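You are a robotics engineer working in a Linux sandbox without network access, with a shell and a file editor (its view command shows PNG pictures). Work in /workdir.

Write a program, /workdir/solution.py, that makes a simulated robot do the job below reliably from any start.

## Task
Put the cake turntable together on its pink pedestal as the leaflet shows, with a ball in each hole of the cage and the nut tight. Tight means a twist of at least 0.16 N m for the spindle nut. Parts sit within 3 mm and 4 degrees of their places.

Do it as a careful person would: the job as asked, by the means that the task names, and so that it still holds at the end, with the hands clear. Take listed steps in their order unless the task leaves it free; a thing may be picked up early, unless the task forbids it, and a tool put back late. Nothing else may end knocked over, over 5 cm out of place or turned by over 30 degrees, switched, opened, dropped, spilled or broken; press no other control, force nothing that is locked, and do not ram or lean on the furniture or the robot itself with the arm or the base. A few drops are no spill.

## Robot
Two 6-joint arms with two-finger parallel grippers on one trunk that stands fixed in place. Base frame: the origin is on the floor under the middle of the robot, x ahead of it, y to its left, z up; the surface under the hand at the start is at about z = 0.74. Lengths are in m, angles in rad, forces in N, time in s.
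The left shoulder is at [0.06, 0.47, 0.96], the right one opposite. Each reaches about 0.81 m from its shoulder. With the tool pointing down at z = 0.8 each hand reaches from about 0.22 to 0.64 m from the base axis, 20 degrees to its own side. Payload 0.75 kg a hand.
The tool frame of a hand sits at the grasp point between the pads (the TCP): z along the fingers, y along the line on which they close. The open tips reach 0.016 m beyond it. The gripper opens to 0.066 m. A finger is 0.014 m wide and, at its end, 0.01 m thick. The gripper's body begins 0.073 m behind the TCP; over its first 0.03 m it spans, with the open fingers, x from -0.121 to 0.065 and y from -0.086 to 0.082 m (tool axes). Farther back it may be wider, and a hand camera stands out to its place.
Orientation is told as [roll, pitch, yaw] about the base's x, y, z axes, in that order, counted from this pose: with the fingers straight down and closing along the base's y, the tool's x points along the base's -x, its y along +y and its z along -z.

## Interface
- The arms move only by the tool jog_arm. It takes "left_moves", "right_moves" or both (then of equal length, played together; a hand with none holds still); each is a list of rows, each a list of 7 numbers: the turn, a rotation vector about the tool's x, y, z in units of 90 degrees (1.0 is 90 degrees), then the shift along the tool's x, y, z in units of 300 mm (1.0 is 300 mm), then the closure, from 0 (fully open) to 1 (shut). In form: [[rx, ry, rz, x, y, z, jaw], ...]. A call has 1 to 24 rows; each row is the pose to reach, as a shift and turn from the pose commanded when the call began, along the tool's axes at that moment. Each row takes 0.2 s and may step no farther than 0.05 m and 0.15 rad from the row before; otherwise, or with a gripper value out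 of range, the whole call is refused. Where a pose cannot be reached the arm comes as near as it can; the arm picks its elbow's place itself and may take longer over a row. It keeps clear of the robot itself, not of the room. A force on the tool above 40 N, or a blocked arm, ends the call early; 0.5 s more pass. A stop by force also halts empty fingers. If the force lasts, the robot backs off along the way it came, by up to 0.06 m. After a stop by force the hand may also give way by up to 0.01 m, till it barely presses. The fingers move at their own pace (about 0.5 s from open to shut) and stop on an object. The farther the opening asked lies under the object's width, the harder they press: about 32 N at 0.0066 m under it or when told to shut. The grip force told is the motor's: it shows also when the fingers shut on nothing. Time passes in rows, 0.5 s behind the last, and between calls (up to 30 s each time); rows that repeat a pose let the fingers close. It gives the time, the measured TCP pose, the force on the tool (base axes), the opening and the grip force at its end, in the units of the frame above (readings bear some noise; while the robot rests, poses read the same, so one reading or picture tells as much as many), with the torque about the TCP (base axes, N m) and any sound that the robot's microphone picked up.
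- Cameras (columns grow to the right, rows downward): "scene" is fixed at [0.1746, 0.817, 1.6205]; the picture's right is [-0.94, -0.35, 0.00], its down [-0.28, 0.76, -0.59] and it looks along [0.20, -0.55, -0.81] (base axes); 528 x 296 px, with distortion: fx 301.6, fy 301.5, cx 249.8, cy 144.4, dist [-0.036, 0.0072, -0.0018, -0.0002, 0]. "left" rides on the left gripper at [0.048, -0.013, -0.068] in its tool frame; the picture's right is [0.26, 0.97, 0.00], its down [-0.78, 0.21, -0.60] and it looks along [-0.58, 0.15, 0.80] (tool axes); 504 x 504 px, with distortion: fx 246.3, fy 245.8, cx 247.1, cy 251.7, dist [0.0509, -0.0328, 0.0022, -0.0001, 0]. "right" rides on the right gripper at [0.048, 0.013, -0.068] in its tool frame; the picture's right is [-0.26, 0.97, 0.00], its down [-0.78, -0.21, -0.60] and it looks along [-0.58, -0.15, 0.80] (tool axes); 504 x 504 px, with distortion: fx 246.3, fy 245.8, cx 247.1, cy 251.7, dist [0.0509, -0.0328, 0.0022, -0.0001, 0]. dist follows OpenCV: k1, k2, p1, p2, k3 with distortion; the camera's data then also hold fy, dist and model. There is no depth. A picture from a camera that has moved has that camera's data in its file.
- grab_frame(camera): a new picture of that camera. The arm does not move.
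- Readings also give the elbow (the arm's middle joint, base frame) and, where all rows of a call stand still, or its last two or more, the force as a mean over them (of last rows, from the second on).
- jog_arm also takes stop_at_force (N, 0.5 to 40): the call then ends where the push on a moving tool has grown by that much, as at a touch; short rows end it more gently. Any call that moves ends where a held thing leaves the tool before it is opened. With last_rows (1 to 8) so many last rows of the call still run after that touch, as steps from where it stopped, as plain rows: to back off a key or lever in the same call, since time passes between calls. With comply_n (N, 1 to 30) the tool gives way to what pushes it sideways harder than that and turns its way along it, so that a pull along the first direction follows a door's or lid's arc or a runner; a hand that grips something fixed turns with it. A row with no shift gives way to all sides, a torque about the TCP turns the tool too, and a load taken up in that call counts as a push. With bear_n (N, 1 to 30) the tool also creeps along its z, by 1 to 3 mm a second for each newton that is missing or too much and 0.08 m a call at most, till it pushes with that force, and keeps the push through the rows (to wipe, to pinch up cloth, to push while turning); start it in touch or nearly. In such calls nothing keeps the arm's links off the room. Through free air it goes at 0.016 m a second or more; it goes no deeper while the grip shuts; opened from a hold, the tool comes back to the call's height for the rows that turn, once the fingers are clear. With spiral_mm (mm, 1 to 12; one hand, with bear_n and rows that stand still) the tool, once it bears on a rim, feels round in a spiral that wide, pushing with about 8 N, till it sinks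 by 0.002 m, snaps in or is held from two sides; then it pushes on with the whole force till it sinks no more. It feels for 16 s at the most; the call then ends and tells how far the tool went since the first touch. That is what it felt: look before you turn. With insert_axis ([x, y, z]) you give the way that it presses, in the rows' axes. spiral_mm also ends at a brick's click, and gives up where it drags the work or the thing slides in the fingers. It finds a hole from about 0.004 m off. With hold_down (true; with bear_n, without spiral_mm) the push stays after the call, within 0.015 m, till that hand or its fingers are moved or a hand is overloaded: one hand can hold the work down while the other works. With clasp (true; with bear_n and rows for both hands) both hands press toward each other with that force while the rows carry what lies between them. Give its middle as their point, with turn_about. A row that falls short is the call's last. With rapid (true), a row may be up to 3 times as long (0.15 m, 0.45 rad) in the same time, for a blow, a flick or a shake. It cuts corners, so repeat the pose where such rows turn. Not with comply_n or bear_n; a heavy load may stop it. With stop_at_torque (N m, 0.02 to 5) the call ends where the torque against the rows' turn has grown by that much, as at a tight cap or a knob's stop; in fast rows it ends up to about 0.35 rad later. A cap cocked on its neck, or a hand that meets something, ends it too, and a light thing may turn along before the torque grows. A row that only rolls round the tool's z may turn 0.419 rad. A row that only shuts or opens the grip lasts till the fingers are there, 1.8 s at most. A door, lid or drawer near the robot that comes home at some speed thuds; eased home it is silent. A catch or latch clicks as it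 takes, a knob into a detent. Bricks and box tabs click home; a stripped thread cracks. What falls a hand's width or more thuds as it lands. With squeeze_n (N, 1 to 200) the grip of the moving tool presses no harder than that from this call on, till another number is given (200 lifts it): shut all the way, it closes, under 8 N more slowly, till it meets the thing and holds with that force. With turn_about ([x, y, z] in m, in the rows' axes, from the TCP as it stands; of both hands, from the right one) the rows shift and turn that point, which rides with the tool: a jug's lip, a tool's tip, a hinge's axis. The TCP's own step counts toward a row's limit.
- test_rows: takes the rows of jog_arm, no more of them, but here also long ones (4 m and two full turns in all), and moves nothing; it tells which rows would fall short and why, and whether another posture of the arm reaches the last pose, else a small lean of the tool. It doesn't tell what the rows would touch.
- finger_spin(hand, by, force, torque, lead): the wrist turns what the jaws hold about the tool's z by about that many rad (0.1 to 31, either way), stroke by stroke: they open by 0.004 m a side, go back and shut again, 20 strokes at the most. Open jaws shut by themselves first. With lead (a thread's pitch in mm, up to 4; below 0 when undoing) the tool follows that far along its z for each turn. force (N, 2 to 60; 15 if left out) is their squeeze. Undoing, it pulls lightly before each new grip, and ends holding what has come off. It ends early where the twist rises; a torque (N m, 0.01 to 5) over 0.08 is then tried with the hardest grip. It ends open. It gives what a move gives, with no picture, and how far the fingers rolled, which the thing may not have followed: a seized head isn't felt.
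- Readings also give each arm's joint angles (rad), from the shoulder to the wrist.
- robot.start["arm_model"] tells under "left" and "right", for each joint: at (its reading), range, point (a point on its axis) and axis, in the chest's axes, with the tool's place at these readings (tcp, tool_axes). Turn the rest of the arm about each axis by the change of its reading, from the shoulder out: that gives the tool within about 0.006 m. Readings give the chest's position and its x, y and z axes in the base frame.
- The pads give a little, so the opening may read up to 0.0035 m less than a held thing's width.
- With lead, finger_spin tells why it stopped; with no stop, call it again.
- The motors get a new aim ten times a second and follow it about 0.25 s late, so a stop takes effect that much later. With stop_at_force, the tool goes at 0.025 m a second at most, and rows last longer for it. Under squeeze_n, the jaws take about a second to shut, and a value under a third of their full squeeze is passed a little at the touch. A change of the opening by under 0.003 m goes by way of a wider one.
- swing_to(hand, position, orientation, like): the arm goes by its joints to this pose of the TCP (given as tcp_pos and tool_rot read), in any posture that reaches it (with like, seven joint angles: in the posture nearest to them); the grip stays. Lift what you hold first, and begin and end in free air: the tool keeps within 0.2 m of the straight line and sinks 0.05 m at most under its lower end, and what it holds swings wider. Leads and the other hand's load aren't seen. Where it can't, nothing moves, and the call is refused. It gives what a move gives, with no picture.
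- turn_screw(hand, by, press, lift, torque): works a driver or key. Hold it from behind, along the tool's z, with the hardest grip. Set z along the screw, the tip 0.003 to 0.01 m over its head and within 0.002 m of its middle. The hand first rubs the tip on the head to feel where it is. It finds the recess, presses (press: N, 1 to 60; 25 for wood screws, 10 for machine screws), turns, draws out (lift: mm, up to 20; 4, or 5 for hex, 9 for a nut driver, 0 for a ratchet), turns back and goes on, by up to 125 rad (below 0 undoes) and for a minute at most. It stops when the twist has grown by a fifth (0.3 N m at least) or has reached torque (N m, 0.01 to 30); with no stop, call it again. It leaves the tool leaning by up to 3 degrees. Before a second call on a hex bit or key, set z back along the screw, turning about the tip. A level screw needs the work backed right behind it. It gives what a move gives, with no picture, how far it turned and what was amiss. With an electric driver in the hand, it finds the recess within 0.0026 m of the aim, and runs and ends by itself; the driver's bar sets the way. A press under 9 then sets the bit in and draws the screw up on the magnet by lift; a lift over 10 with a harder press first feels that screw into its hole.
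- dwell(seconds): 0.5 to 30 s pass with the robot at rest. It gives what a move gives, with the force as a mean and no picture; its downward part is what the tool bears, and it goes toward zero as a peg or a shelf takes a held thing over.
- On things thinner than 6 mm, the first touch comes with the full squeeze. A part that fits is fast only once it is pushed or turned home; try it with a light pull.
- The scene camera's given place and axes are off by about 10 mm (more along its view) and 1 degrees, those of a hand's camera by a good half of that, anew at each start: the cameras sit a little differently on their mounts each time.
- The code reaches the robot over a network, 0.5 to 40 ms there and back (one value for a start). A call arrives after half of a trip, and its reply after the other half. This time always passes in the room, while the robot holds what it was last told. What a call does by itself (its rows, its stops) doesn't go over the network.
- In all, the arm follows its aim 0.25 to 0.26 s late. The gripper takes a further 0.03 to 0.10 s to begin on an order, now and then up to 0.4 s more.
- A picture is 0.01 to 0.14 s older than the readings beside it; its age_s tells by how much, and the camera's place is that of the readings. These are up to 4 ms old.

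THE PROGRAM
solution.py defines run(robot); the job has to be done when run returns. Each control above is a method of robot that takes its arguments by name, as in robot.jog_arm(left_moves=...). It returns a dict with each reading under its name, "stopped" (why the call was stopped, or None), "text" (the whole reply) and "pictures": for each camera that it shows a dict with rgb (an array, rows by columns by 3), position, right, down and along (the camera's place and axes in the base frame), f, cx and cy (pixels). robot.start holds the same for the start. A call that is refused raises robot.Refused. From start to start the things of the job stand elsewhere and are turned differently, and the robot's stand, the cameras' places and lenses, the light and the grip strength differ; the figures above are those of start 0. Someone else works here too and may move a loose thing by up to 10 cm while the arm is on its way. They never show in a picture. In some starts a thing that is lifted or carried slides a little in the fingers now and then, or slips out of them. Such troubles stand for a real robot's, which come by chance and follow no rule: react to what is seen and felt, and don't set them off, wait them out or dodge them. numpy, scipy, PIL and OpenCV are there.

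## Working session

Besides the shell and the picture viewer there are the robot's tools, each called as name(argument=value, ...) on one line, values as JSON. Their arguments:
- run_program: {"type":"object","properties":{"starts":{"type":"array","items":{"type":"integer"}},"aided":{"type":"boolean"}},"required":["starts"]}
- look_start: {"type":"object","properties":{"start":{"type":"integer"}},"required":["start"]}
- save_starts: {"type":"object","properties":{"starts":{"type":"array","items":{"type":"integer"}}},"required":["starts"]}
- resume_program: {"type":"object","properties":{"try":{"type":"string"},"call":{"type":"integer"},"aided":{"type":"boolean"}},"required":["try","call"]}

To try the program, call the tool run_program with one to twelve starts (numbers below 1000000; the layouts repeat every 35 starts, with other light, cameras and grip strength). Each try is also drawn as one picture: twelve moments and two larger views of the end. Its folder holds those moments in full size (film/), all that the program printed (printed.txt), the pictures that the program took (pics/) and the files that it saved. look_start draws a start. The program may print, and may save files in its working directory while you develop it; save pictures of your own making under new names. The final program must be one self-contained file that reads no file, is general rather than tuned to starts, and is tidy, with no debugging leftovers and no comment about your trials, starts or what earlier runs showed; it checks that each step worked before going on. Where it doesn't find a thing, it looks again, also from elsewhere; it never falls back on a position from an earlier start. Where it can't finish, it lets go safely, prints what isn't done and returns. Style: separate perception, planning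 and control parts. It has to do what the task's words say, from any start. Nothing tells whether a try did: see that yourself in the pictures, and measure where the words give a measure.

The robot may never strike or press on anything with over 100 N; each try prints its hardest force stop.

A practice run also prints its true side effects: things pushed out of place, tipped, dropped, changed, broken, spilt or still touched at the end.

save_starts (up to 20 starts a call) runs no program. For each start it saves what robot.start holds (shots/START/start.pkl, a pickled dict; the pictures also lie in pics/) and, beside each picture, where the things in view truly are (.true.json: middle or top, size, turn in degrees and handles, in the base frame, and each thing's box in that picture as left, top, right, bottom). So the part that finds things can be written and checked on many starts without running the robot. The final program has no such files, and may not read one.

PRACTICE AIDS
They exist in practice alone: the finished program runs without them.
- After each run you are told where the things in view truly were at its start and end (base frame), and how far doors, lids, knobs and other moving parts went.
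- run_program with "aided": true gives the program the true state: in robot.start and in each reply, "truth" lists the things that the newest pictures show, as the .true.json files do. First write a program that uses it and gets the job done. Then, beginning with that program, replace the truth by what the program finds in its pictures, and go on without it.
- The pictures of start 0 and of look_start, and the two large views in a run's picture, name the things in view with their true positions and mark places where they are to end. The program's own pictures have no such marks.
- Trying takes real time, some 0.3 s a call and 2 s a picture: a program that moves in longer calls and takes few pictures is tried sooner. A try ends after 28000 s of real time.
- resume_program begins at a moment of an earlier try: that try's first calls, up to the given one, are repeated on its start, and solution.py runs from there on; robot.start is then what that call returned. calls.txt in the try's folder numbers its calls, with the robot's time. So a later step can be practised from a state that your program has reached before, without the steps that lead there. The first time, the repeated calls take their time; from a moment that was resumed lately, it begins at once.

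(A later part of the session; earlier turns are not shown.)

```bash
cd /workdir; cat src/a_geometry.py; sed -n 1,400p src/b_perception.py
```

```text
"""Puts the cake turntable together: bush, cage, six balls, disc, nut and platter, in that order.

The joint readings are some degrees off, so each arm is first calibrated with its own camera. Every
part is then found by fitting its outline to the pictures, and is measured again once it is held.

Parts of this file: geometry, perception, planning, control, and the job itself.
Poses are 4 x 4 matrices in the base frame; lengths are in m and angles in rad.
"""
import copy
import functools
import itertools
from dataclasses import dataclass

import cv2
import numpy as np
from scipy.optimize import least_squares
from scipy.spatial.transform import Rotation

# ======================================================================================================
# Geometry
# ======================================================================================================

TABLE = 0.740
STAND = np.array([0.168, 0.62, 0.88])  # the front, side and top of the robot's own stand
DOWN = np.diag([-1.0, 1.0, -1.0])
UP = np.array([0.0, 0.0, 1.0])
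norm = np.linalg.norm
inv = np.linalg.inv


class Trouble(Exception):
    """A step could not be done."""


def rot_y(angle):
    c, s = np.cos(angle), np.sin(angle)
    return np.array([[c, 0, s], [0, 1, 0], [-s, 0, c]])


def rot_z(angle):
    c, s = np.cos(angle), np.sin(angle)
    return np.array([[c, -s, 0], [s, c, 0], [0, 0, 1]])


def pose(position=(0, 0, 0), rotation=np.eye(3)):
    matrix = np.eye(4)
    matrix[:3, :3], matrix[:3, 3] = rotation, position
    return matrix


def twist(six):
    """The pose made of a shift and a rotation vector."""
    return pose(six[:3], cv2.Rodrigues(np.array(six[3:6], float))[0])


def untwist(matrix):
    return np.r_[matrix[:3, 3], Rotation.from_matrix(matrix[:3, :3]).as_rotvec()]


def apply(matrix, points):
    return np.asarray(points) @ matrix[:3, :3].T + matrix[:3, 3]


def shifted(matrix, by):
    return pose(matrix[:3, 3] + by, matrix[:3, :3])


def attitude(heading, lean=0.0, roll=0.0):
    """A tool that points down, leaned toward the heading and then rolled about its own axis."""
    return rot_z(heading) @ rot_y(-lean) @ DOWN @ rot_z(roll)


def unit(vectors):
    return vectors / (norm(vectors, axis=-1, keepdims=True) + 1e-12)


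def compass(count, first=0.0):
    """Level unit vectors, evenly spread."""
    angles = first + np.arange(count) * 2 * np.pi / count
    return np.c_[np.cos(angles), np.sin(angles), np.zeros(count)]


class Kinematics:
    """One arm's chain, and how far its true joint angles lie from the ones it reports."""

    UPPER, FORE, HAND = np.array([0.0595, 0.0, 0.3]), 0.3, 0.1997
    LOW = np.array([-2.9, -1.7, 0.5, -2.9, 0.15, -2.9])
    HIGH = np.array([2.9, 1.17, 3.0, 2.9, 2.1, 2.9])

    def __init__(self, shoulder, sign):
        self.shoulder, self.sign = np.array(shoulder, float), sign
        self.errors = np.zeros(12)  # six joint offsets, three kinds of give, a shift of the shoulder
        self.snags = []  # poses on the way to which the hand has met something

    def forward(self, joints):
        rotation = rot_z(self.sign * joints[0]) @ rot_y(joints[1])
        elbow = self.shoulder + rotation @ self.UPPER
        rotation = rotation @ rot_y(joints[2])
        wrist = elbow + self.FORE * rotation[:, 2]
        rotation = rotation @ rot_z(self.sign * joints[3]) @ rot_y(joints[4]) @ rot_z(self.sign * joints[5])
        return pose(wrist + self.HAND * rotation[:, 2], rotation)

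    def inverse(self, tool):
        """Joint angles with the elbow up and the wrist bent forward, or None beyond the reach."""
        wrist = tool[:3, 3] - self.HAND * tool[:3, 2] - self.shoulder
        upper, crank = norm(self.UPPER), np.arctan2(self.UPPER[0], self.UPPER[2])
        cosine = (wrist @ wrist - upper ** 2 - self.FORE ** 2) / (2 * upper * self.FORE)
        if abs(cosine) > 1:
            return None
        bend, waist = np.arccos(cosine), np.arctan2(wrist[1], wrist[0])
        lift = np.arctan2(norm(wrist[:2]), wrist[2]) - np.arctan2(self.FORE * np.sin(bend), upper + self.FORE * cosine)
        rest = (rot_z(waist) @ rot_y(lift + bend)).T @ tool[:3, :3]
        return np.array([self.sign * waist, lift - crank, bend + crank, self.sign * np.arctan2(rest[1, 2], rest[0, 2]),
                         np.arccos(np.clip(rest[2, 2], -1, 1)), self.sign * np.arctan2(rest[2, 1], -rest[2, 0])])

    @staticmethod
    def levers(joints):
        """How strongly the arm's own weight bears on each joint."""
        fore = joints[1] + joints[2]
        (sin_roll, sin_bend), (cos_roll, cos_bend) = np.sin(joints[3:5]), np.cos(joints[3:5])
        return np.array([0, np.sin(joints[1] + 0.2) + np.sin(fore), np.sin(fore), -np.sin(fore) * sin_bend * sin_roll,
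                         np.sin(fore) * cos_bend + np.cos(fore) * sin_bend * cos_roll, 0])

    def slip(self, joints, errors):
        """True minus reported angles: an offset of each joint, and some give under the weight."""
        return errors[:6] + errors[[6, 6, 7, 8, 8, 8]] * self.levers(joints)

    def true_pose(self, joints, errors=None):
        errors = self.errors if errors is None else errors
        return shifted(self.forward(joints + self.slip(joints, errors)), errors[9:12])

    def joints_for(self, tool):
        """The reported angles at which the tool truly stands at this pose, or None."""
        true = self.inverse(shifted(tool, -self.errors[9:]))
        if true is None:
            return None
        return true - self.slip(true - self.slip(true, self.errors), self.errors)

    def reaches(self, tool):
        joints = self.joints_for(tool)
        return joints is not None and (joints > self.LOW).all() and (joints < self.HIGH).all()

    def heading_to(self, point):
        return np.arctan2(point[1] - self.shoulder[1], point[0] - self.shoulder[0])

    def between(self, first, last, share):
        """Joint angles part of the way along a straight line of the tool."""
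        joints = first + share * (last - first)
        place = (1 - share) * self.forward(first)[:3, 3] + share * self.forward(last)[:3, 3]
        straight = self.inverse(pose(place, self.forward(joints)[:3, :3]))
        return joints if straight is None else straight


# ======================================================================================================
# Perception
# ======================================================================================================

class Shape:
    """A part as the camera sees it: edges and round bodies about an origin in the middle of its foot.

    Bodies are cylinders (radius, bottom, top). A cue names the colour on the inner side of an outline;
    a hint names what must show near the part's middle for a spot to be worth a closer look.
    """

    def __init__(self, name, bodies=(), hint=None):
        self.name, self.bodies, self.hint = name, list(bodies), hint
        self.edges, self.walls, self.sphere = [], [], 0.0

    def edge(self, points, tangents, faces, cue, crease):
        """Edge points between two faces; they show as an outline, or also as a crease."""
        spread = [np.broadcast_to(np.array(item, float), np.shape(points)) for item in (points, tangents, *faces)]
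        self.edges.append((*spread, cue, crease))
        return self

    def rim(self, radius, height, lid=1, cue=None, crease=False, hole=False, at=(0, 0), count=None):
        around = compass(count or int(np.clip(radius * 1500, 20, 96)))
        return self.edge(np.r_[at, height] + radius * around, np.cross(UP, around),
                         (-around if hole else around, lid * UP), cue, crease)

    def drum(self, radius, bottom, top, cue=None, **options):
        if top - bottom > 0.6 * radius and not options:
            self.walls.append((radius, bottom, top, cue))
        return self.rim(radius, top, 1, cue, **options).rim(radius, bottom, -1, cue, **options)

    def bore(self, radius, height, at=(0, 0)):
        return self.rim(radius, height, crease=True, hole=True, at=at)

    def plate(self, radius, bottom, top, cue):
        return self.rim(radius, top, 1, cue, crease=True).rim(radius, bottom, -1, cue)

    def line(self, start, end, outward, cue=None, count=16):
        points = np.linspace(start, end, count)
        return self.edge(points, unit(points[-1] - points[0]), (outward, outward), cue, None)

    def ball(self, radius):
        self.sphere = radius
        return self

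    def add(self, other, lift=0.0):
        """Takes in the edges of another part that stands higher by the lift."""
        self.edges += [(points + lift * UP, *rest) for points, *rest in other.edges]
        self.walls += [(radius, bottom + lift, top + lift, cue) for radius, bottom, top, cue in other.walls]
        return self

    def outline(self, eye, every=1):
        """Yields points, unit steps outward across the sight line, which points show, and the cue."""
        eye = eye[..., None, :]
        for points, tangents, first, second, cue, crease in self.edges:
            points, tangents, first, second = (item[::every] for item in (points, tangents, first, second))
            sight = eye - points
            faces = (sight * first).sum(-1) > 0, (sight * second).sum(-1) > 0
            across = unit(np.cross(tangents, sight))
            across *= np.sign((across * (first + second)).sum(-1, keepdims=True) + 1e-9)
            shows = faces[0] | faces[1] if crease else faces[0] ^ faces[1]
            yield points + 0 * sight, across, shows | (crease is None), cue
        for radius, bottom, top, cue in self.walls:
            heights = np.linspace(bottom, top, int((top - bottom) / 0.0025) + 2)[1:-1][::every]
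            graze = np.arccos(np.minimum(1, radius / (norm(eye[..., :2], axis=-1) + 1e-9)))
            angles = np.arctan2(eye[..., 1], eye[..., 0]) + graze * np.repeat([1, -1], len(heights))
            across = np.stack([np.cos(angles), np.sin(angles), 0 * angles], -1)
            yield radius * across + np.tile(heights, 2)[:, None] * UP, across, graze + 0 * angles > 0.2, cue
        if self.sphere:
            sight, around = eye - self.sphere * UP, compass(32 // every)
            level = unit(np.cross(sight, [0.02, 0.03, 1.0]))
            across = around[:, :1] * level + around[:, 1:2] * np.cross(unit(sight), level)
            reach = self.sphere / np.sqrt(1 - self.sphere ** 2 / (sight ** 2).sum(-1, keepdims=True))
            yield self.sphere * UP + reach * across, across, np.ones(across.shape[:-1], bool), None

    def hides(self, points, eye, shrink=0.0006):
        """Which points lie behind one of the bodies."""
        sight, hidden = eye - points, np.zeros(points.shape[:-1], bool)
        climb = np.where(abs(sight[..., 2]) < 1e-9, 1e-9, sight[..., 2])
        nearest = -(points[..., :2] * sight[..., :2]).sum(-1) / ((sight[..., :2] ** 2).sum(-1) + 1e-12)
        for radius, bottom, top in self.bodies:
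            ends = np.clip([(height - points[..., 2]) / climb for height in (bottom + shrink, top - shrink)], 0, 1)
            passing = points[..., :2] + np.clip(nearest, ends.min(0), ends.max(0))[..., None] * sight[..., :2]
            hidden |= (ends[0] != ends[1]) & (norm(passing, axis=-1) < radius - shrink)
        return hidden

    def turned_over(self, place):
        return place @ pose(self.height * UP, rot_y(np.pi))

    @property
    def radius(self):
        return max((body[0] for body in self.bodies), default=0.15)

    @property
    def height(self):
        return max((body[2] for body in self.bodies), default=0.0)


# Heights above the pedestal's foot.
RACE, DISC_SEAT, PLATTER_SEAT, HUB_TOP, SHOULDER = 0.0543, 0.0733, 0.0786, 0.0943, 0.095
NUT_SEAT, NUT_START, THREAD_TOP = 0.0975, 0.1057, 0.109
PITCH = 0.00125
CAGE_PLATE, POCKETS = 0.008, 0.047 * compass(6)
SKIRT, SOCKET_DEPTH, RIM = 0.025, 0.034, np.array([-0.11, 0.0, 0.032])
TRAY_FLOOR, TRAY_RIM, TRAY_HALF, POST_SPOT = 0.004, 0.012, np.array([0.17, 0.14]), np.array([0.045, 0.0, 0.004])
LEAFLET_HALF, LEAFLET_TOP = 0.21, np.array([0.193, 0.0, 0.265])
WORK_AREA = np.array([[0.2, -0.55], [0.78, 0.95]])

BASE = Shape("base").rim(0.085, 0.0078, cue="pink", crease=True)
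PEDESTAL = Shape("pedestal", [(0.085, 0, 0.0078), (0.0645, 0.047, RACE), (0.005, RACE, THREAD_TOP)])
PEDESTAL.add(BASE).rim(0.06425, RACE, cue="grey", crease=True)
BUSH = Shape("bush", [(0.009, 0, 0.041)], "brass").drum(0.009, 0.0005, 0.0402, "yellow")
CAGE = Shape("cage", [(0.064, 0.003, CAGE_PLATE), (0.0147, 0, 0.018)]).plate(0.064, 0.003, CAGE_PLATE, "green")
CAGE_HOLES = Shape("holes", CAGE.bodies).add(CAGE)
for pocket in POCKETS:
    CAGE_HOLES.bore(0.0101, CAGE_PLATE, pocket[:2])
CAGE.bore(0.0095, 0.018)
BALL = Shape("ball", [(0.0095, 0, 0.019)], "glint").ball(0.0095)
DISC = Shape("disc", [(0.064, 0, 0.0053), (0.02, 0.0053, 0.021)]).drum(0.064, 0, 0.0053, "dark").bore(0.0094, 0.021)
NUT = Shape("nut", [(0.014, 0, 0.0115), (0.0122, 0.0115, 0.013)], "brass").drum(0.0137, 0.001, 0.0114, "yellow")
NUT.bore(0.0042, 0.013)
PLATTER = Shape("platter", [(0.0343, 0, SKIRT), (0.11, SKIRT, 0.039)]).rim(0.11, 0.039, cue="white", crease=True)
SOCKET = Shape("socket", [(0.0343, 0, SOCKET_DEPTH), (0.11, SOCKET_DEPTH, 0.039)])
SOCKET.rim(0.0343, 0, -1, crease=True).walls.append((0.0343, 0, SKIRT, None))
PLATTER_SIDE = Shape("platter's side", SOCKET.bodies).add(SOCKET)
PLATTER_SIDE.rim(0.11, 0.039, crease=True, count=300).rim(0.11, SKIRT, -1, crease=True, count=240)
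HUB = Shape("hub").rim(0.064, 0.0053, crease=True)
HUB.walls.append((0.02, 0.0053, 0.018, None))
POST = Shape("post", [(0.02, 0, 0.06)])


def tray_shape():
    shape = Shape("tray")
    for normal in compass(4):
        middle, along = np.r_[TRAY_HALF, 0] * normal + TRAY_RIM * UP, np.r_[TRAY_HALF - 0.025, 0] * np.cross(UP, normal)
        shape.line(middle - along, middle + along, normal, "grey", 24)
    return shape


def leaflet_shape():
    half = np.array([0, LEAFLET_HALF, 0])
    shape = Shape("leaflet").line(-half, half, -LEAFLET_TOP, "white", 40)
    return shape.line(half, half + LEAFLET_TOP / 2, half, "white").line(-half, LEAFLET_TOP / 2 - half, -half, "white")


TRAY, LEAFLET = tray_shape(), leaflet_shape()

FINGER_TIP, FINGER_FRONT, FINGER_BACK = 0.0152, 0.008, -0.0016


def finger_corners(side, width):
    """A finger's two corners at the tip, and the ways in which its outline runs back from them."""
    near, far = (np.array([x, side * width / 2, FINGER_TIP]) for x in (FINGER_FRONT, FINGER_BACK))
    return near, far, np.array([0.209, side * 0.414, -1]), np.array([-0.350, side * 0.0953, -1])


def fingers_shape(width):
    shape = Shape("fingers")
    for side in (1, -1):
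        near, far, near_way, far_way = finger_corners(side, width)
        back = near + [0, side * 0.0026, 0]
        shape.line(0.85 * near + 0.15 * far, 0.15 * near + 0.85 * far, [0, -side, 1], "dark", 8)
        shape.line(far + 0.003 * far_way, far + 0.05 * far_way, [-1, -side, 0], "dark", 24)
        shape.line(back + 0.003 * near_way, back + 0.036 * near_way, [1, side * 0.3, 1], "dark", 20)
    return shape


@dataclass(eq=False)
class Thing:
    """Something in the room, where it was last seen, and whether it is built into the turntable."""
    shape: Shape
    place: np.ndarray
    fitted: bool = False

    @property
    def spot(self):
        return self.place[:3, 3]

    @property
    def lying(self):
        return self.place[2, 2] < 0.5

    def hides(self, points, eye):
        inward = inv(self.place)
        return self.shape.hides(apply(inward, points), apply(inward, eye), -0.0015)

    def distance(self, points, footprint=False):
        """How far the points are from it, or from the ground that it takes up."""
        x, y, z = np.moveaxis(apply(inv(self.place), points), -1, 0)
        if self.shape is LEAFLET:
            slope = unit(LEAFLET_TOP)
            return np.max([z * slope[0] - x * slope[2], abs(y) - LEAFLET_HALF, z - LEAFLET_TOP[2]], 0)
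        if self.shape is TRAY:
            beyond = np.stack([abs(x), abs(y)], -1) - TRAY_HALF
            outside = norm(np.maximum(beyond, 0), axis=-1) + np.minimum(beyond.max(-1), 0)
            rim = np.maximum(abs(outside + 0.004) - 0.004, z - TRAY_RIM)
            return rim if footprint else np.minimum(rim, np.maximum(outside, z - TRAY_FLOOR + 0.004))
        if footprint:
            return np.hypot(x, y) - self.shape.radius
        gaps = [(np.hypot(x, y) - radius, np.maximum(bottom - z, z - top)) for radius, bottom, top in self.shape.bodies]
        return np.min([np.hypot(*np.maximum(gap, 0)) + np.minimum(np.maximum(*gap), 0) for gap in gaps], 0)


def sample(image, pixels):
    flat = np.asarray(pixels, np.float32).reshape(-1, 2)
    rows = np.concatenate([flat, np.zeros((256 - len(flat) % 256, 2), np.float32)]).reshape(-1, 256, 2)
    values = cv2.remap(image, rows, None, cv2.INTER_LINEAR, borderMode=cv2.BORDER_REPLICATE)
    return values.reshape(-1, *image.shape[2:])[:len(flat)].reshape(pixels.shape[:-1] + image.shape[2:])


class Camera:
    """A hand's camera: its lens, where it truly sits on the hand, and its colour cast."""

    WOOD = np.array([1.0, 0.775, 0.5])

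    def __init__(self, shot, chain, joints):
        self.chain = chain
        self.focus, self.centre = np.array([shot["f"], shot["fy"]]), np.array([shot["cx"], shot["cy"]])
        self.distortion = np.array(shot["dist"], float)
        self.told = inv(chain.forward(joints)) @ self.place_of(shot)
        self.mount = self.by_fingers = self.told
        self.gains = np.ones(3, np.float32)

    @staticmethod
    def place_of(shot):
        axes = np.array([shot["right"], shot["down"], shot["along"]]).T
        return pose(shot["position"], Rotation.from_matrix(axes).as_matrix())

    def project(self, points):
        depth = np.maximum(points[..., 2], 1e-4)
        x, y = points[..., 0] / depth, points[..., 1] / depth
        k1, k2, p1, p2, k3 = self.distortion
        square = np.minimum(x * x + y * y, 2.5)
        radial = 1 + square * (k1 + square * (k2 + square * k3))
        radial, mixed = radial + 2 * np.clip(p1 * y + p2 * x, -0.1, 0.1), square[..., None] * [p2, p1]
        return (np.stack([x * radial, y * radial], -1) + mixed) * self.focus + self.centre

    def balance(self, images):
        """Sets the gains so that the table's wood has the same hue in every light."""
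        colours = np.concatenate([image[:220:4, ::4].reshape(-1, 3) for image in images]).astype(float)
        colours = colours[(colours[:, 0] > 50) & (colours[:, 0] < 245)]
        hues = colours / colours[:, :1]
        wood = (hues[:, 2] < 0.72 * hues[:, 1]) & (hues[:, 2] > 0.15) & (hues[:, 1] > 0.5) & (hues[:, 1] < 0.9)
        if wood.sum() > 200:
            self.gains = (self.WOOD / np.median(hues[wood], 0)).astype(np.float32)


class Picture:
    """A picture of a hand's camera, with the arm's posture and what the hand itself covers."""

    def __init__(self, camera, shot, width):
        self.camera, self.raw, self.width = camera, shot["rgb"], width
        self.joints = camera.chain.inverse(camera.place_of(shot) @ inv(camera.told))

    @property
    def tool(self):
        return self.camera.chain.true_pose(self.joints)

    @property
    def place(self):
        return self.tool @ self.camera.mount

    @functools.lru_cache(24)
    def layer(self, name):
        """The colours, a colour cue, or the pixels in which the room cannot be seen."""
        return np.float32(self.covered() if name == "covered" else self.tint(name))

    def tint(self, name):
        if name == "colour":
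            return cv2.GaussianBlur(self.raw.astype(np.float32) * self.camera.gains, (0, 0), 0.7)
        colour = self.layer("colour")
        red, green, blue = cv2.split(colour)
        light = (red + green + blue) / 3 + 8
        if name == "pink":
            return np.clip(((red + blue) / 2 - green) / light * 5, 0, 1)
        if name == "green":
            return np.log(np.maximum(green - np.maximum(red, blue), 0) + 0.1 * light + 3) * 0.7
        if name == "yellow":
            glare = np.clip(np.minimum(np.minimum(red, green / self.camera.gains[1]) - 215, green - blue) / 20, 0, 1)
            return np.maximum(3 * glare, 5 * (np.minimum(green, red * 0.95) - blue) / (green + 6))
        if name == "brass":
            return cv2.dilate(self.layer("yellow"), np.ones((15, 15))) > 2.5
        if name == "glint":
            peaks = cv2.morphologyEx(np.log(light), cv2.MORPH_TOPHAT, np.ones((11, 11)))
            return cv2.dilate(peaks, np.ones((21, 21))) > 0.12
        if name == "grey":
            return np.clip(1.4 - (red - np.minimum(green, blue)) / light * 3, 0, 1)
        if name == "white":
            return 2 * np.log(blue + 8)
        return -2 * np.log(light)

    def covered(self):
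        mask = np.ones(self.raw.shape[:2], np.uint8)
        mask[4:-4, 4:-4] = 0
        for side in (1, -1):
            near, far, near_way, far_way = finger_corners(side, self.width)
            back = near + [0, side * 0.0026, 0]
            chain = [far + length * far_way for length in (0.075, 0.06, 0.04, 0.02, 0)] + [near]
            chain += [back + length * near_way for length in (0, 0.015, 0.03)]
            pixels = self.camera.project(apply(inv(self.camera.mount), np.array(chain)))
            edge = np.sign(pixels[-1, 0] - pixels[5, 0]) * 2000
            rise = min(0, (pixels[-1, 1] - pixels[-2, 1]) / abs(pixels[-1, 0] - pixels[-2, 0]))
            corners = [pixels[-1] + [edge, 2000 * rise], [edge, 2000], [pixels[0, 0], 2000]]
            cv2.fillPoly(mask, [np.int32(np.vstack([pixels, corners]).round())], 1)
        return cv2.dilate(mask, np.ones((7, 7), np.uint8))

    def clear(self, pixels):
        return sample(self.layer("covered"), pixels) < 0.5

    def trace(self, pixels, normals, cue, reach):
        """How far along each normal the best edge lies, in pixels, and whether there is one."""
        steps = np.arange(-reach - 2, reach + 2.01, 0.5)
        lines = pixels[:, None] + steps[:, None] * normals[:, None]
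        colours, steps = sample(self.layer("colour"), lines), steps[4:-4]
        slope = norm(colours[:, 5:-3] - colours[:, 3:-5], axis=2)
        score = slope / np.sqrt(colours[:, 4:-4].mean(2) + 10) * np.exp(-0.7 * (steps / reach) ** 2)
        if cue:
            level = sample(self.layer(cue), lines)
            score *= np.clip(3 * (level[:, :-8] - level[:, 8:]) - 0.15, 0, 1)
        score[:, 1:-1] *= (slope[:, 1:-1] >= slope[:, 2:]) & (slope[:, 1:-1] > slope[:, :-2])
        score[:, [0, -1]] = 0
        rows, best = np.arange(len(pixels)), np.clip(score.argmax(1), 1, len(steps) - 2)
        before, peak, after = (slope[rows, best + step] for step in (-1, 0, 1))
        fine = np.clip(0.25 * (before - after) / np.minimum(before - 2 * peak + after, -1e-6), -0.5, 0.5)
        return steps[best] + fine, score[rows, best] > 0.3


@dataclass
class Fit:
    """Where a shape was found; the share of its visible outline that lies on edges tells how surely."""
    place: np.ndarray
    count: int
    visible: int
    weight: np.ndarray

    @property
    def share(self):
        return self.count / max(self.visible, 1)


WIDE = (12, 8, 5, 3, 2, 2)  # how many pixels away a fit seeks its edges, round by round


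def measure(shape, place, picture, reach, blockers):
    """The outline's misses in pixels, how they change with the shape's pose, and which have an edge."""
    relative = inv(picture.place) @ place
    eye, parts = inv(relative)[:3, 3], [(np.zeros(0), np.zeros((0, 6)), np.zeros(0, bool))]
    for points, across, shows, cue in shape.outline(eye):
        pixels = picture.camera.project(apply(relative, points))
        shows = shows & (bool(shape.sphere) | ~shape.hides(points, eye))
        if shape.name != "fingers":
            shows &= picture.clear(pixels)
        for blocker in blockers:
            shows &= ~blocker.hides(apply(place, points), apply(place, eye))
        if not shows.any():
            continue
        points, across, pixels = points[shows], across[shows], pixels[shows]
        moved = picture.camera.project(apply(relative, points[:, None] + 1e-5 * np.eye(3)))
        flow = (moved - pixels[:, None]) / 1e-5
        along = np.einsum("ni,nij->nj", np.cross(across, eye - points), flow)
        normals = unit(along[:, ::-1] * [1, -1])
        normals *= np.sign(np.einsum("ni,nij,nj->n", across, flow, normals))[:, None]
        pull = np.einsum("nij,nj->ni", flow, normals)
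        misses, found = picture.trace(pixels, normals, cue, reach)
        parts.append((misses, np.c_[pull, np.cross(points, pull)], found))
    return [np.concatenate(column) for column in zip(*parts)]


def fit(shape, guess, pictures, doubt, reaches=(8, 5, 3, 2), blockers=()):
    """Moves the shape from a guess, uncertain by doubt in its own six axes, onto the pictures' edges."""
    place, prior = guess, np.diag(1 / np.square(doubt))
    for reach in reaches:
        misses, slopes, found = map(np.concatenate, zip(*(measure(shape, place, picture, reach, blockers)
                                                          for picture in pictures)))
        drift, step = untwist(inv(guess) @ place), np.zeros(6)
        for scale in reach * np.array([1, 0.5, 0.3, 0.2, 0.2]):
            trust = found / (1 + ((misses - slopes @ step) / scale) ** 2) / max(1, reach / 2) ** 2
            weight = slopes.T @ (slopes * trust[:, None])
            step = np.linalg.solve(weight + prior, slopes.T @ (trust * misses) - prior @ drift)
        place = place @ twist(step)
    hits = found & (abs(misses - slopes @ step) < 0.8)
    return Fit(place, int(hits.sum()), len(hits), weight)


def outline_likeness(shape, picture, spots, rotation):
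    """For each spot: how well the colours on both sides of the outline fit, and how much of it shows."""
    place = picture.place
    eyes, inward = np.float32((place[:3, 3] - spots) @ rotation), np.float32(rotation.T @ place[:3, :3])
    total, seen, whole = np.zeros((3, len(spots)))
    for points, across, shows, cue in shape.outline(eyes, 2):
        sight, offset = points - eyes[:, None], across * (0.002 if shape.radius < 0.03 else 0.007)
        inner, outer = (picture.camera.project((sight + way * offset) @ inward) for way in (-1, 1))
        clear = shows & picture.clear(inner) & picture.clear(outer)
        if cue:
            contrast = sample(picture.layer(cue), inner) - sample(picture.layer(cue), outer)
            total += (np.clip(contrast / 0.7, -1, 1) * clear).sum(1)
            seen, whole = seen + clear.sum(1), whole + shows.sum(1)
    return total / np.maximum(seen, 1), seen / np.maximum(whole, 1)
```

```bash
cd /workdir; sed -n 400,758p src/b_perception.py
```

```text
    return total / np.maximum(seen, 1), seen / np.maximum(whole, 1)


def ball_rings(picture, spots, rings, count):
    """Pixels on rings about each ball; the inner ones follow the core, in which it mirrors the room."""
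    inward, radius = inv(picture.place), BALL.sphere
    sight = apply(inward, spots + radius * UP)
    level, middle = unit(np.cross(sight, [0, 1, 0])), picture.camera.project(sight)
    axes = [(picture.camera.project(sight + radius * way) - picture.camera.project(sight - radius * way)) / 2
            for way in (level, np.cross(unit(sight), level))]
    rise = picture.camera.project(apply(inward, spots + 1.2 * radius * UP)) - middle
    rings = np.array(rings)[:, None, None]
    around = np.einsum("rai,inj->nraj", rings * compass(count)[:, :2], np.array(axes))
    return middle[:, None, None] + around + rise[:, None, None] * (rings < 0.8)


def ball_likeness(shape, picture, spots, rotation):
    """A steel ball shows as a grey core with a glint, closed all round and not part of any bright line."""
    pixels = ball_rings(picture, spots, (0.15, 0.35, 0.55, 0.75, 0.95, 1.2, 1.5), 16)
    colours = sample(picture.layer("colour"), pixels) + 8
    logs, light = np.log(colours), np.log(colours.mean(-1))
    blue, core = logs[..., 2] - logs[..., 0], np.sort(light[:, :3].reshape(len(spots), -1))
    peak = core[:, -3:].mean(1)

    def line_through(rings):
        return rings.max(1).reshape(-1, 2, 8).min(1).max(1)

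    glint = np.minimum(peak - np.maximum(core[:, :24].mean(1), np.sort(light[:, 3])[:, -5]), 0.6)
    closed = np.log(np.sort(norm(np.diff(logs[:, 1:6], axis=1), axis=-1).sum(1))[:, :3].mean(1) + 0.05)
    lone = np.clip(peak - line_through(light[:, 4:6]), -0.2, 0.5)
    grey = np.clip(blue[:, :3].mean((1, 2)) - line_through(blue[:, 5:]), -0.2, 0.4)
    tinted = np.minimum(abs(logs[:, :3] @ [-0.5, 1, -0.5]).mean((1, 2)), 0.2)
    shade = np.clip(np.median(light[:, 5:], (1, 2)) - np.median(light[:, 3:5], (1, 2)), -0.3, 0.2)
    score = 0.4 * glint + 0.37 * closed + 1.15 * lone + 0.65 * grey - 5.5 * tinted + shade + 0.04
    shine = core[:, -1] - core[:, 33] - 0.05  # a tray's empty ring seat is as round as a ball, but dull inside
    if np.median(norm(spots - picture.place[:3, 3], axis=1)) < 0.18:
        rim = np.log(sample(picture.layer("colour"), ball_rings(picture, spots, (0.9, 1.05, 1.2), 32)) + 8)
        steps = norm(np.diff(rim, axis=1), axis=-1)
        score = 0.4 * score + 0.8 * np.clip(10 * steps[:, 0] - 15 * steps[:, 1], -0.3, 1).mean(1)
        mottle = np.median(abs(light[:, :3] - np.roll(light[:, :3], 2, 2)), (1, 2))
        shine = np.minimum(shine - 0.1, 2.5 * (mottle - 0.07))
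    return np.maximum(score, 0) * np.clip(shine / 0.15, 0, 1), picture.clear(pixels).mean((1, 2)) ** 3


def roughness(picture, spot):
    """How mottled a pocket looks: a ball mirrors the room, the bare race is plain. None if it is hidden."""
    pixels = ball_rings(picture, spot[None] - 0.002 * UP, (0.15, 0.3, 0.45, 0.6), 16).reshape(-1, 2)
    colours = sample(picture.layer("colour"), pixels)
    steel = colours[:, 1] < 1.15 * np.maximum(colours[:, 0], colours[:, 2])
    if not picture.clear(pixels).all() or steel.sum() < 25:
        return None
    light, plane = np.log(colours[steel].mean(1) + 8), np.c_[pixels - pixels.mean(0), np.ones(len(pixels))][steel]
    return np.median(abs(light - plane @ np.linalg.lstsq(plane, light, rcond=None)[0]))


def votes(shape, picture, middles, rotation, things):
    """For each place of a part's middle: how like it the picture looks there, and how much that counts."""
    place, (scores, counts) = picture.place, np.zeros((2, len(middles)))
    ranges = norm(middles - place[:3, 3], axis=1)
    pixels = picture.camera.project(apply(inv(place), middles))
    keep = np.flatnonzero((abs(pixels - picture.camera.centre) < 290).all(1) & (ranges < 0.52))
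    if shape.hint:
        keep = keep[picture.clear(pixels[keep])]
    for thing in things:
        keep = keep[~thing.hides(middles[keep], place[:3, 3])]
    counts[keep] = 1 / np.maximum(ranges[keep], 0.2) ** 2
    if shape.hint:
        keep = keep[sample(picture.layer(shape.hint), pixels[keep]) > 0.5]
    likeness = ball_likeness if shape.sphere else outline_likeness
    for some in (keep[first:first + 3000] for first in range(0, len(keep), 3000)):
        scores[some], showing = likeness(shape, picture, middles[some] - shape.height / 2 * rotation[:, 2], rotation)
        counts[some] *= showing * (showing > 0.4)
    return scores * (counts > 0), counts


def search(shape, pictures, level, things=(), around=None, least=0.25, rotation=np.eye(3)):
    """Places where the pictures together show such a part, as (score, pose), best first.

    The level is the height of the part's lowest point; around is a middle and how far from it to look."""
    low, high = WORK_AREA if around is None else (around[0][:2] - around[1], around[0][:2] + around[1])
    step = 0.008 if shape.radius > 0.03 else 0.002 if (high - low).max() > 0.05 else 0.001
    level += shape.height / 2 if rotation[2, 2] > 0.5 else shape.radius
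    grid = np.stack(np.meshgrid(*map(np.arange, low, high, [step] * 2), level), -1)[:, :, 0]
    free = grid[..., 0] > STAND[0]
    for thing in things:
        free &= thing.distance(grid) > 0.6 * min(shape.radius, shape.height / 2)
    scores, (total, weights) = np.zeros(free.shape), np.zeros((2, free.sum()))
    for picture in pictures:
        scores[free], counts = votes(shape, picture, grid[free], rotation, things)
        if shape.hint and len(pictures) > 1:  # the pictures may disagree by some millimetres
            scores = cv2.dilate(scores, cv2.getStructuringElement(cv2.MORPH_ELLIPSE, (5, 5))) * free
        total, weights = total + scores[free] * counts, weights + counts
    spots, scores, found = grid[free] - shape.height / 2 * rotation[:, 2], total / (weights + 2), []
    while len(found) < 12 and len(spots) and scores.max() > least:
        apart = norm(spots - spots[scores.argmax()], axis=1)
        crest = np.maximum(scores - 0.8 * scores.max(), 0) * (apart < shape.radius + 0.001)
        found.append((scores.max(), pose(crest @ spots / crest.sum(), rotation)))
        scores[apart < 1.7 * shape.radius + 0.003] = -1
    return found


def calibrate_mount(camera, pictures):
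    """Finds where the camera sits on the hand from the outline of the open fingers."""
    still = copy.copy(pictures[0])
    still.raw = np.sort([picture.raw for picture in pictures], 0)[len(pictures) * 3 // 4]
    shape, camera.mount = fingers_shape(still.width), camera.told
    offsets = itertools.product(0.008 * np.arange(-2, 3), 0.006 * np.arange(-2, 3), (0, 0.012, -0.012))
    fits = [fit(shape, still.tool @ pose(offset), [still], [0.008] * 6, (30, 20, 12, 7, 4, 3, 2, 2))
            for offset in offsets]
    best = max(fits, key=lambda found: found.count)
    camera.mount = camera.by_fingers = inv(best.place) @ still.tool @ camera.told


def sight(shape, picture, level):
    """A large part in one picture, fitted so loosely that the arm's errors do not matter; or None."""
    best = None
    for _, guess in search(shape, [picture], level)[:2]:
        found = fit(shape, guess, [picture], [0.02, 0.02, 0.015, 0.07, 0.07, 1e-4], WIDE)
        fair = found.place[2, 2] > 0.98 and abs(found.place[2, 3] - level) < 0.04
        if fair and found.share > 0.72 and found.count > 55 and (best is None or found.count > best.count):
            best = found
    return best


def calibrate_arms(cameras, sightings, levels, slack=0.0006):
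    """Finds the joints' errors that make all sightings of the large parts agree.

    A sighting is a picture, a shape, its pose in the camera's frame, and the weight of that pose.
    Returns where the parts stand.
    """
    size = 18 * len(cameras)
    shapes = list(dict.fromkeys(shape for _, shape, _, _ in sightings))
    spots = [np.median([(picture.place @ seen)[:3, 3] for picture, other, seen, _ in sightings if other is shape], 0)
             for shape in shapes]
    start = np.r_[np.zeros(size), np.ravel([[*spot[:2], levels[shape][0]] for shape, spot in zip(shapes, spots)])]
    doubt = np.r_[np.tile(np.repeat([0.01, 0.045, 0.003, 0.005, slack, 0.002], 3), len(cameras)),
                  np.ravel([[0.1, 0.1, levels[shape][1]] for shape in shapes])]
    noise = np.diag(np.square([0.0003, 0.0003, 0.0004, 0.003, 0.003]))
    whiten = [inv(np.linalg.cholesky(inv(weight[:5, :5] + np.eye(5)) + noise)) for *_, weight in sightings]
    backs = [inv(seen) for _, _, seen, _ in sightings]

    def misses(values):
        arms = dict(zip(cameras, values[:size].reshape(-1, 18)))
        places, views, rows = values[size:].reshape(-1, 3), {}, []
        for (picture, shape, _, _), back, scale in zip(sightings, backs, whiten):
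            if picture not in views:
                camera, own = picture.camera, arms[picture.camera]
                tool = camera.chain.true_pose(picture.joints, own[:12])
                views[picture] = inv(tool @ twist(own[12:]) @ camera.by_fingers)
            error = back @ views[picture]
            rows.append(scale @ np.r_[apply(error, places[shapes.index(shape)]), -error[1, 2], error[0, 2]])
        return np.array(rows)

    values, trust = start, np.ones(len(sightings))
    for limit in (40, 12, 5, 3):
        values = least_squares(lambda x: np.r_[(misses(x) * trust[:, None]).ravel(), (x - start) / doubt], values,
                               x_scale=doubt, method="lm", max_nfev=3 * len(values)).x
        bad = norm(misses(values), axis=1)
        trust = 1 / (1 + (bad / limit) ** 2)
    for camera, own in zip(cameras, values[:size].reshape(-1, 18)):
        camera.chain.errors, camera.mount = own[:12], twist(own[12:]) @ camera.by_fingers
    return dict(zip(shapes, values[size:].reshape(-1, 3)))


def floor_at(spot, things):
    """The height of the table or tray under a spot."""
    trays = [thing for thing in things if thing.shape is TRAY]
    on_tray = any((abs(apply(inv(tray.place), spot)[:2]) < TRAY_HALF).all() for tray in trays)
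    return TABLE + TRAY_FLOOR * on_tray


def slipped_poses(shape, held):
    """Poses that a part may have taken between the fingers: it can slide out, and the platter can droop and swing."""
    slides = (0, 0.005, 0.01, 0.015)
    if shape in (BALL, NUT):  # these are too short to slide far
        return []
    if shape is not PLATTER:
        return [shifted(held, slide) for slide in itertools.product((0, -0.005, 0.005), [0], slides)]
    pinch, changes = pose(RIM), np.arange(-0.05, 0.5, 0.05) - np.arcsin(held[2, 2])
    turns = [pinch @ pose(rotation=rot_y(change) @ rot_z(swing)) @ inv(pinch) @ pose(rotation=rot_z(-swing))
             for change in changes for swing in (-0.07, 0, 0.07)]
    return [shifted(held, slide * UP) @ turn for slide in slides for turn in turns]


def fit_held(shape, held, picture):
    """A part's pose between the fingers, or None if the picture does not show it there."""
    def rated(guess):
        if shape is PLATTER:  # its socket tells the right fit from the near ones
            found = fit(PLATTER_SIDE, picture.tool @ guess, [picture], [0.005] * 3 + [0.06, 0.06, 1e-4], WIDE)
            return 0.75 * found.share + 0.25 * fit(SOCKET, found.place, [picture], [1e-5] * 6, (2,)).share, found.place
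        tilt = 1e-4 if shape is BALL else 0.06
        found = fit(shape, picture.tool @ guess, [picture], [0.002, 0.002, 0.002, tilt, tilt, 1e-4], WIDE)
        return found.share, found.place

    score, place = rated(held)
    if score < 0.78:
        score, place = max([(score + 0.08, place), *map(rated, slipped_poses(shape, held))], key=lambda pair: pair[0])
    return inv(picture.tool) @ place if score > 0.53 else None


def fit_offered(place, picture):
    """The pose of the nut in the other hand; the two arms may disagree on it by a centimetre."""
    fits = [fit(NUT, place @ pose([x, y, 0]), [picture], [0.004] * 3 + [0.02, 0.02, 1e-4])
            for x, y in itertools.product(0.004 * np.arange(-2, 3), repeat=2)]
    return max(fits, key=lambda found: found.count).place


class Room:
    """The things on the table, as the pictures have shown them."""

    LANDMARKS = {PEDESTAL: (TABLE, 0.0003), CAGE: (TABLE + TRAY_FLOOR, 0.002), DISC: (TABLE + TRAY_FLOOR, 0.002),
                 PLATTER: (TABLE + 0.017, 0.02)}  # the height of each one's foot, and how sure that is
    LIKENESS = {BALL: 0.46, BUSH: 0.56, NUT: 0.56}  # the least score that makes a spot worth a visit

    def __init__(self):
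        self.things, self.sightings, self.false_spots = [], [], []
        self.filled = [False] * len(POCKETS)

    def loose(self, shape):
        return [thing for thing in self.things if thing.shape is shape and not thing.fitted]

    def built_in(self, shape):
        return next((thing for thing in self.things if thing.shape is shape and thing.fitted), None)

    def besides(self, *things):
        return [thing for thing in self.things if thing not in things]

    def on_axis(self, height):
        return self.built_in(PEDESTAL).spot + height * UP

    def pocket(self, index):
        return apply(self.built_in(CAGE).place, POCKETS[index])

    def note_landmarks(self, pictures):
        for picture, (shape, (level, _)) in itertools.product(pictures, self.LANDMARKS.items()):
            found = sight(shape, picture, level)
            if found:
                self.sightings.append((picture, shape, inv(picture.place) @ found.place, found.weight))

    def sighted(self, shape):
        """Roughly where a landmark has been seen, or None."""
        spots = [(picture.place @ seen)[:3, 3] for picture, other, seen, _ in self.sightings if other is shape]
        return np.median(spots, 0) if spots else None

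    def furnish(self, cameras, pictures):
        """Calibrates the arms on the landmarks, then finds all the rest in the pictures."""
        spots = calibrate_arms(cameras, self.sightings, self.LANDMARKS)
        self.things = [Thing(shape, pose(spot), shape is PEDESTAL) for shape, spot in spots.items()]
        for shape, count, around in ((LEAFLET, 1, (np.array([0.7, 0.2]), np.array([0.2, 0.4]))), (TRAY, 2, None)):
            for _, guess in search(shape, pictures, TABLE, around=around, least=0.45)[:count]:
                found = fit(shape, guess, pictures, [0.01, 0.01, 1e-4, 1e-4, 1e-4, 0.05], blockers=self.things)
                self.things.append(Thing(shape, found.place))
        for shape in (PLATTER, DISC, CAGE, BUSH, NUT):
            if not self.loose(shape):
                self.find(shape, pictures)
        for tray, platter in itertools.product(self.loose(TRAY), self.loose(PLATTER)):
            if norm(tray.spot - platter.spot) < 0.2:
                self.things.append(Thing(POST, tray.place @ pose(POST_SPOT)))
        self.find(BALL, pictures, most=len(POCKETS))

    def find(self, shape, pictures, around=None, most=1, fallen=False):
        """Searches the pictures for loose parts of a kind; a brass one that has fallen may lie on its side."""
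        others = [thing for thing in self.things if not (shape is PLATTER and thing.shape is POST)]
        stances = [(TABLE + 0.002, np.eye(3))] + [(TABLE + 0.03, np.eye(3))] * (shape is PLATTER)
        if fallen and shape in (BUSH, NUT):
            stances += [(TABLE + 0.002, rot_z(turn) @ rot_y(np.pi / 2)) for turn in np.arange(12) * np.pi / 12]
        least = self.LIKENESS.get(shape, 0.4)

        def doubts(place):
            return (place[2, 2] < 0.5) + sum(norm(place[:3, 3] - spot) < 0.01 for spot in self.false_spots)

        options = [(score - 0.09 * doubts(place), place) for level, rotation in stances
                   for score, place in search(shape, pictures, level, others, around, least, rotation)]
        for score, place in sorted(options, key=lambda option: -option[0])[:most]:
            if shape.radius > 0.03:
                found = fit(shape, place, pictures, [0.006, 0.006, 0.004, 0.02, 0.02, 1e-4], blockers=others)
                place, score = found.place, score * (found.share > 0.2)
            else:
                place[2, 3] += floor_at(place[:3, 3], self.things) - TABLE - 0.002
            if score > least:
                self.things.append(Thing(shape, place))

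    def refit(self, thing, picture, height_doubt=0.001, within=0.012):
        """Measures a part anew from close by; False if it is not there."""
        shape, place, reaches = thing.shape, thing.place, WIDE
        doubt = [0.003, 0.003, height_doubt, 10 * height_doubt, 10 * height_doubt, 1e-4]
        if thing.lying:
            doubt = [height_doubt, 0.004, 0.004, 0.15, 1e-3, 1e-4]
        elif shape.radius < 0.03:
            reaches = (5, 3, 2, 2)
            if not thing.fitted:
                least, within = (self.LIKENESS[BALL], within) if shape is BALL else (0.38, 0.012)
                spots = search(shape, [picture], thing.spot[2], around=(thing.spot, within), least=least)
                if not spots:
                    return False
                place = spots[0][1]
        if shape is not BALL:
            found = fit(shape, place, [picture], doubt, reaches, self.besides(thing))
            if found.share < 0.45 or found.count < 10:
                return False
            place = found.place
        thing.place = place
        return True

    def stack_shape(self, from_side=False):
        """The turntable as far as it is built: its base and the topmost wide part show best.

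        Seen from the side, with the platter in the hand, little shows but the hub and the nut."""
        stack = [(thing.shape, thing.spot[2] - self.on_axis(0)[2]) for thing in self.things
                 if thing.fitted and thing.shape is not BALL]
        shape = Shape("turntable", [(radius, bottom + lift, top + lift)
                                    for part, lift in stack for radius, bottom, top in part.bodies])
        part, lift = max((item for item in stack if item[0].radius > 0.03), key=lambda item: item[1])
        if from_side:
            shape.add(HUB, DISC_SEAT).add(NUT, NUT_SEAT)
        return shape.add(part) if part is PEDESTAL else shape.add(BASE).add(part, lift)

    def move_stack(self, spot):
        shift = spot - self.on_axis(0)
        for thing in self.things:
            if thing.fitted:
                thing.place = shifted(thing.place, shift)

    def refit_stack(self, picture, blockers=()):
        """Measures the turntable anew if enough of it shows; False if it is plainly not where it was."""
        others = [thing for thing in self.things if not thing.fitted or thing.shape is BALL] + list(blockers)
        shape = self.stack_shape(any(blocker.shape is PLATTER for blocker in blockers))
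        found = fit(shape, pose(self.on_axis(0)), [picture], [0.003, 0.003, 0.0015, 0.01, 0.01, 1e-4], WIDE, others)
        if found.count >= 20 and found.share > 0.45:
            self.move_stack(apply(found.place, HUB_TOP * UP) - HUB_TOP * UP)
        return found.share > 0.25 or found.visible < 30

    def find_stack(self, pictures):
        shape = self.stack_shape()
        for _, guess in search(shape, pictures, TABLE, around=(self.on_axis(0), 0.15), least=0.3)[:1]:
            self.move_stack(fit(shape, guess, pictures, [0.006, 0.006, 0.001, 0.005, 0.005, 1e-4]).place[:3, 3])

    def inspect_cage(self, picture, blockers=(), margin=0.05):
        """Finds how the cage is turned and which of its pockets hold a ball; False if it does not show.

        What is known of a pocket stands unless the picture goes against it by the margin."""
        cage, eye = self.built_in(CAGE), picture.place[:3, 3]
        balls = [thing for thing in self.things if thing.shape is BALL and thing.fitted]
        blockers = [self.built_in(BUSH), self.built_in(PEDESTAL), *blockers]
        fits = [fit(CAGE_HOLES, pose(cage.spot, cage.place[:3, :3] @ rot_z(turn)), [picture],
                    [0.003, 0.003, 0.001, 0.01, 0.01, 0.08], blockers=blockers) for turn in np.arange(-3, 4) * 0.15]
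        found = max(fits, key=lambda option: option.count)
        if found.share < 0.45 or found.count < 30:
            return False
        self.move_stack(found.place[:3, 3] - RACE * UP)
        cage.place = pose(cage.spot, rot_z(np.arctan2(found.place[1, 0], found.place[0, 0])))
        for index in range(len(POCKETS)):
            rough = roughness(picture, self.pocket(index))
            core = self.pocket(index) + 0.008 * UP + 0.005 * compass(6)
            if rough is not None and not any(blocker.hides(core, eye).any() for blocker in blockers):
                self.filled[index] = bool(rough > 0.13 + (-margin if self.filled[index] else margin))
        self.things = self.besides(*balls) + [Thing(BALL, pose(self.pocket(index)), True)
                                              for index in np.flatnonzero(self.filled)]
        return True
```

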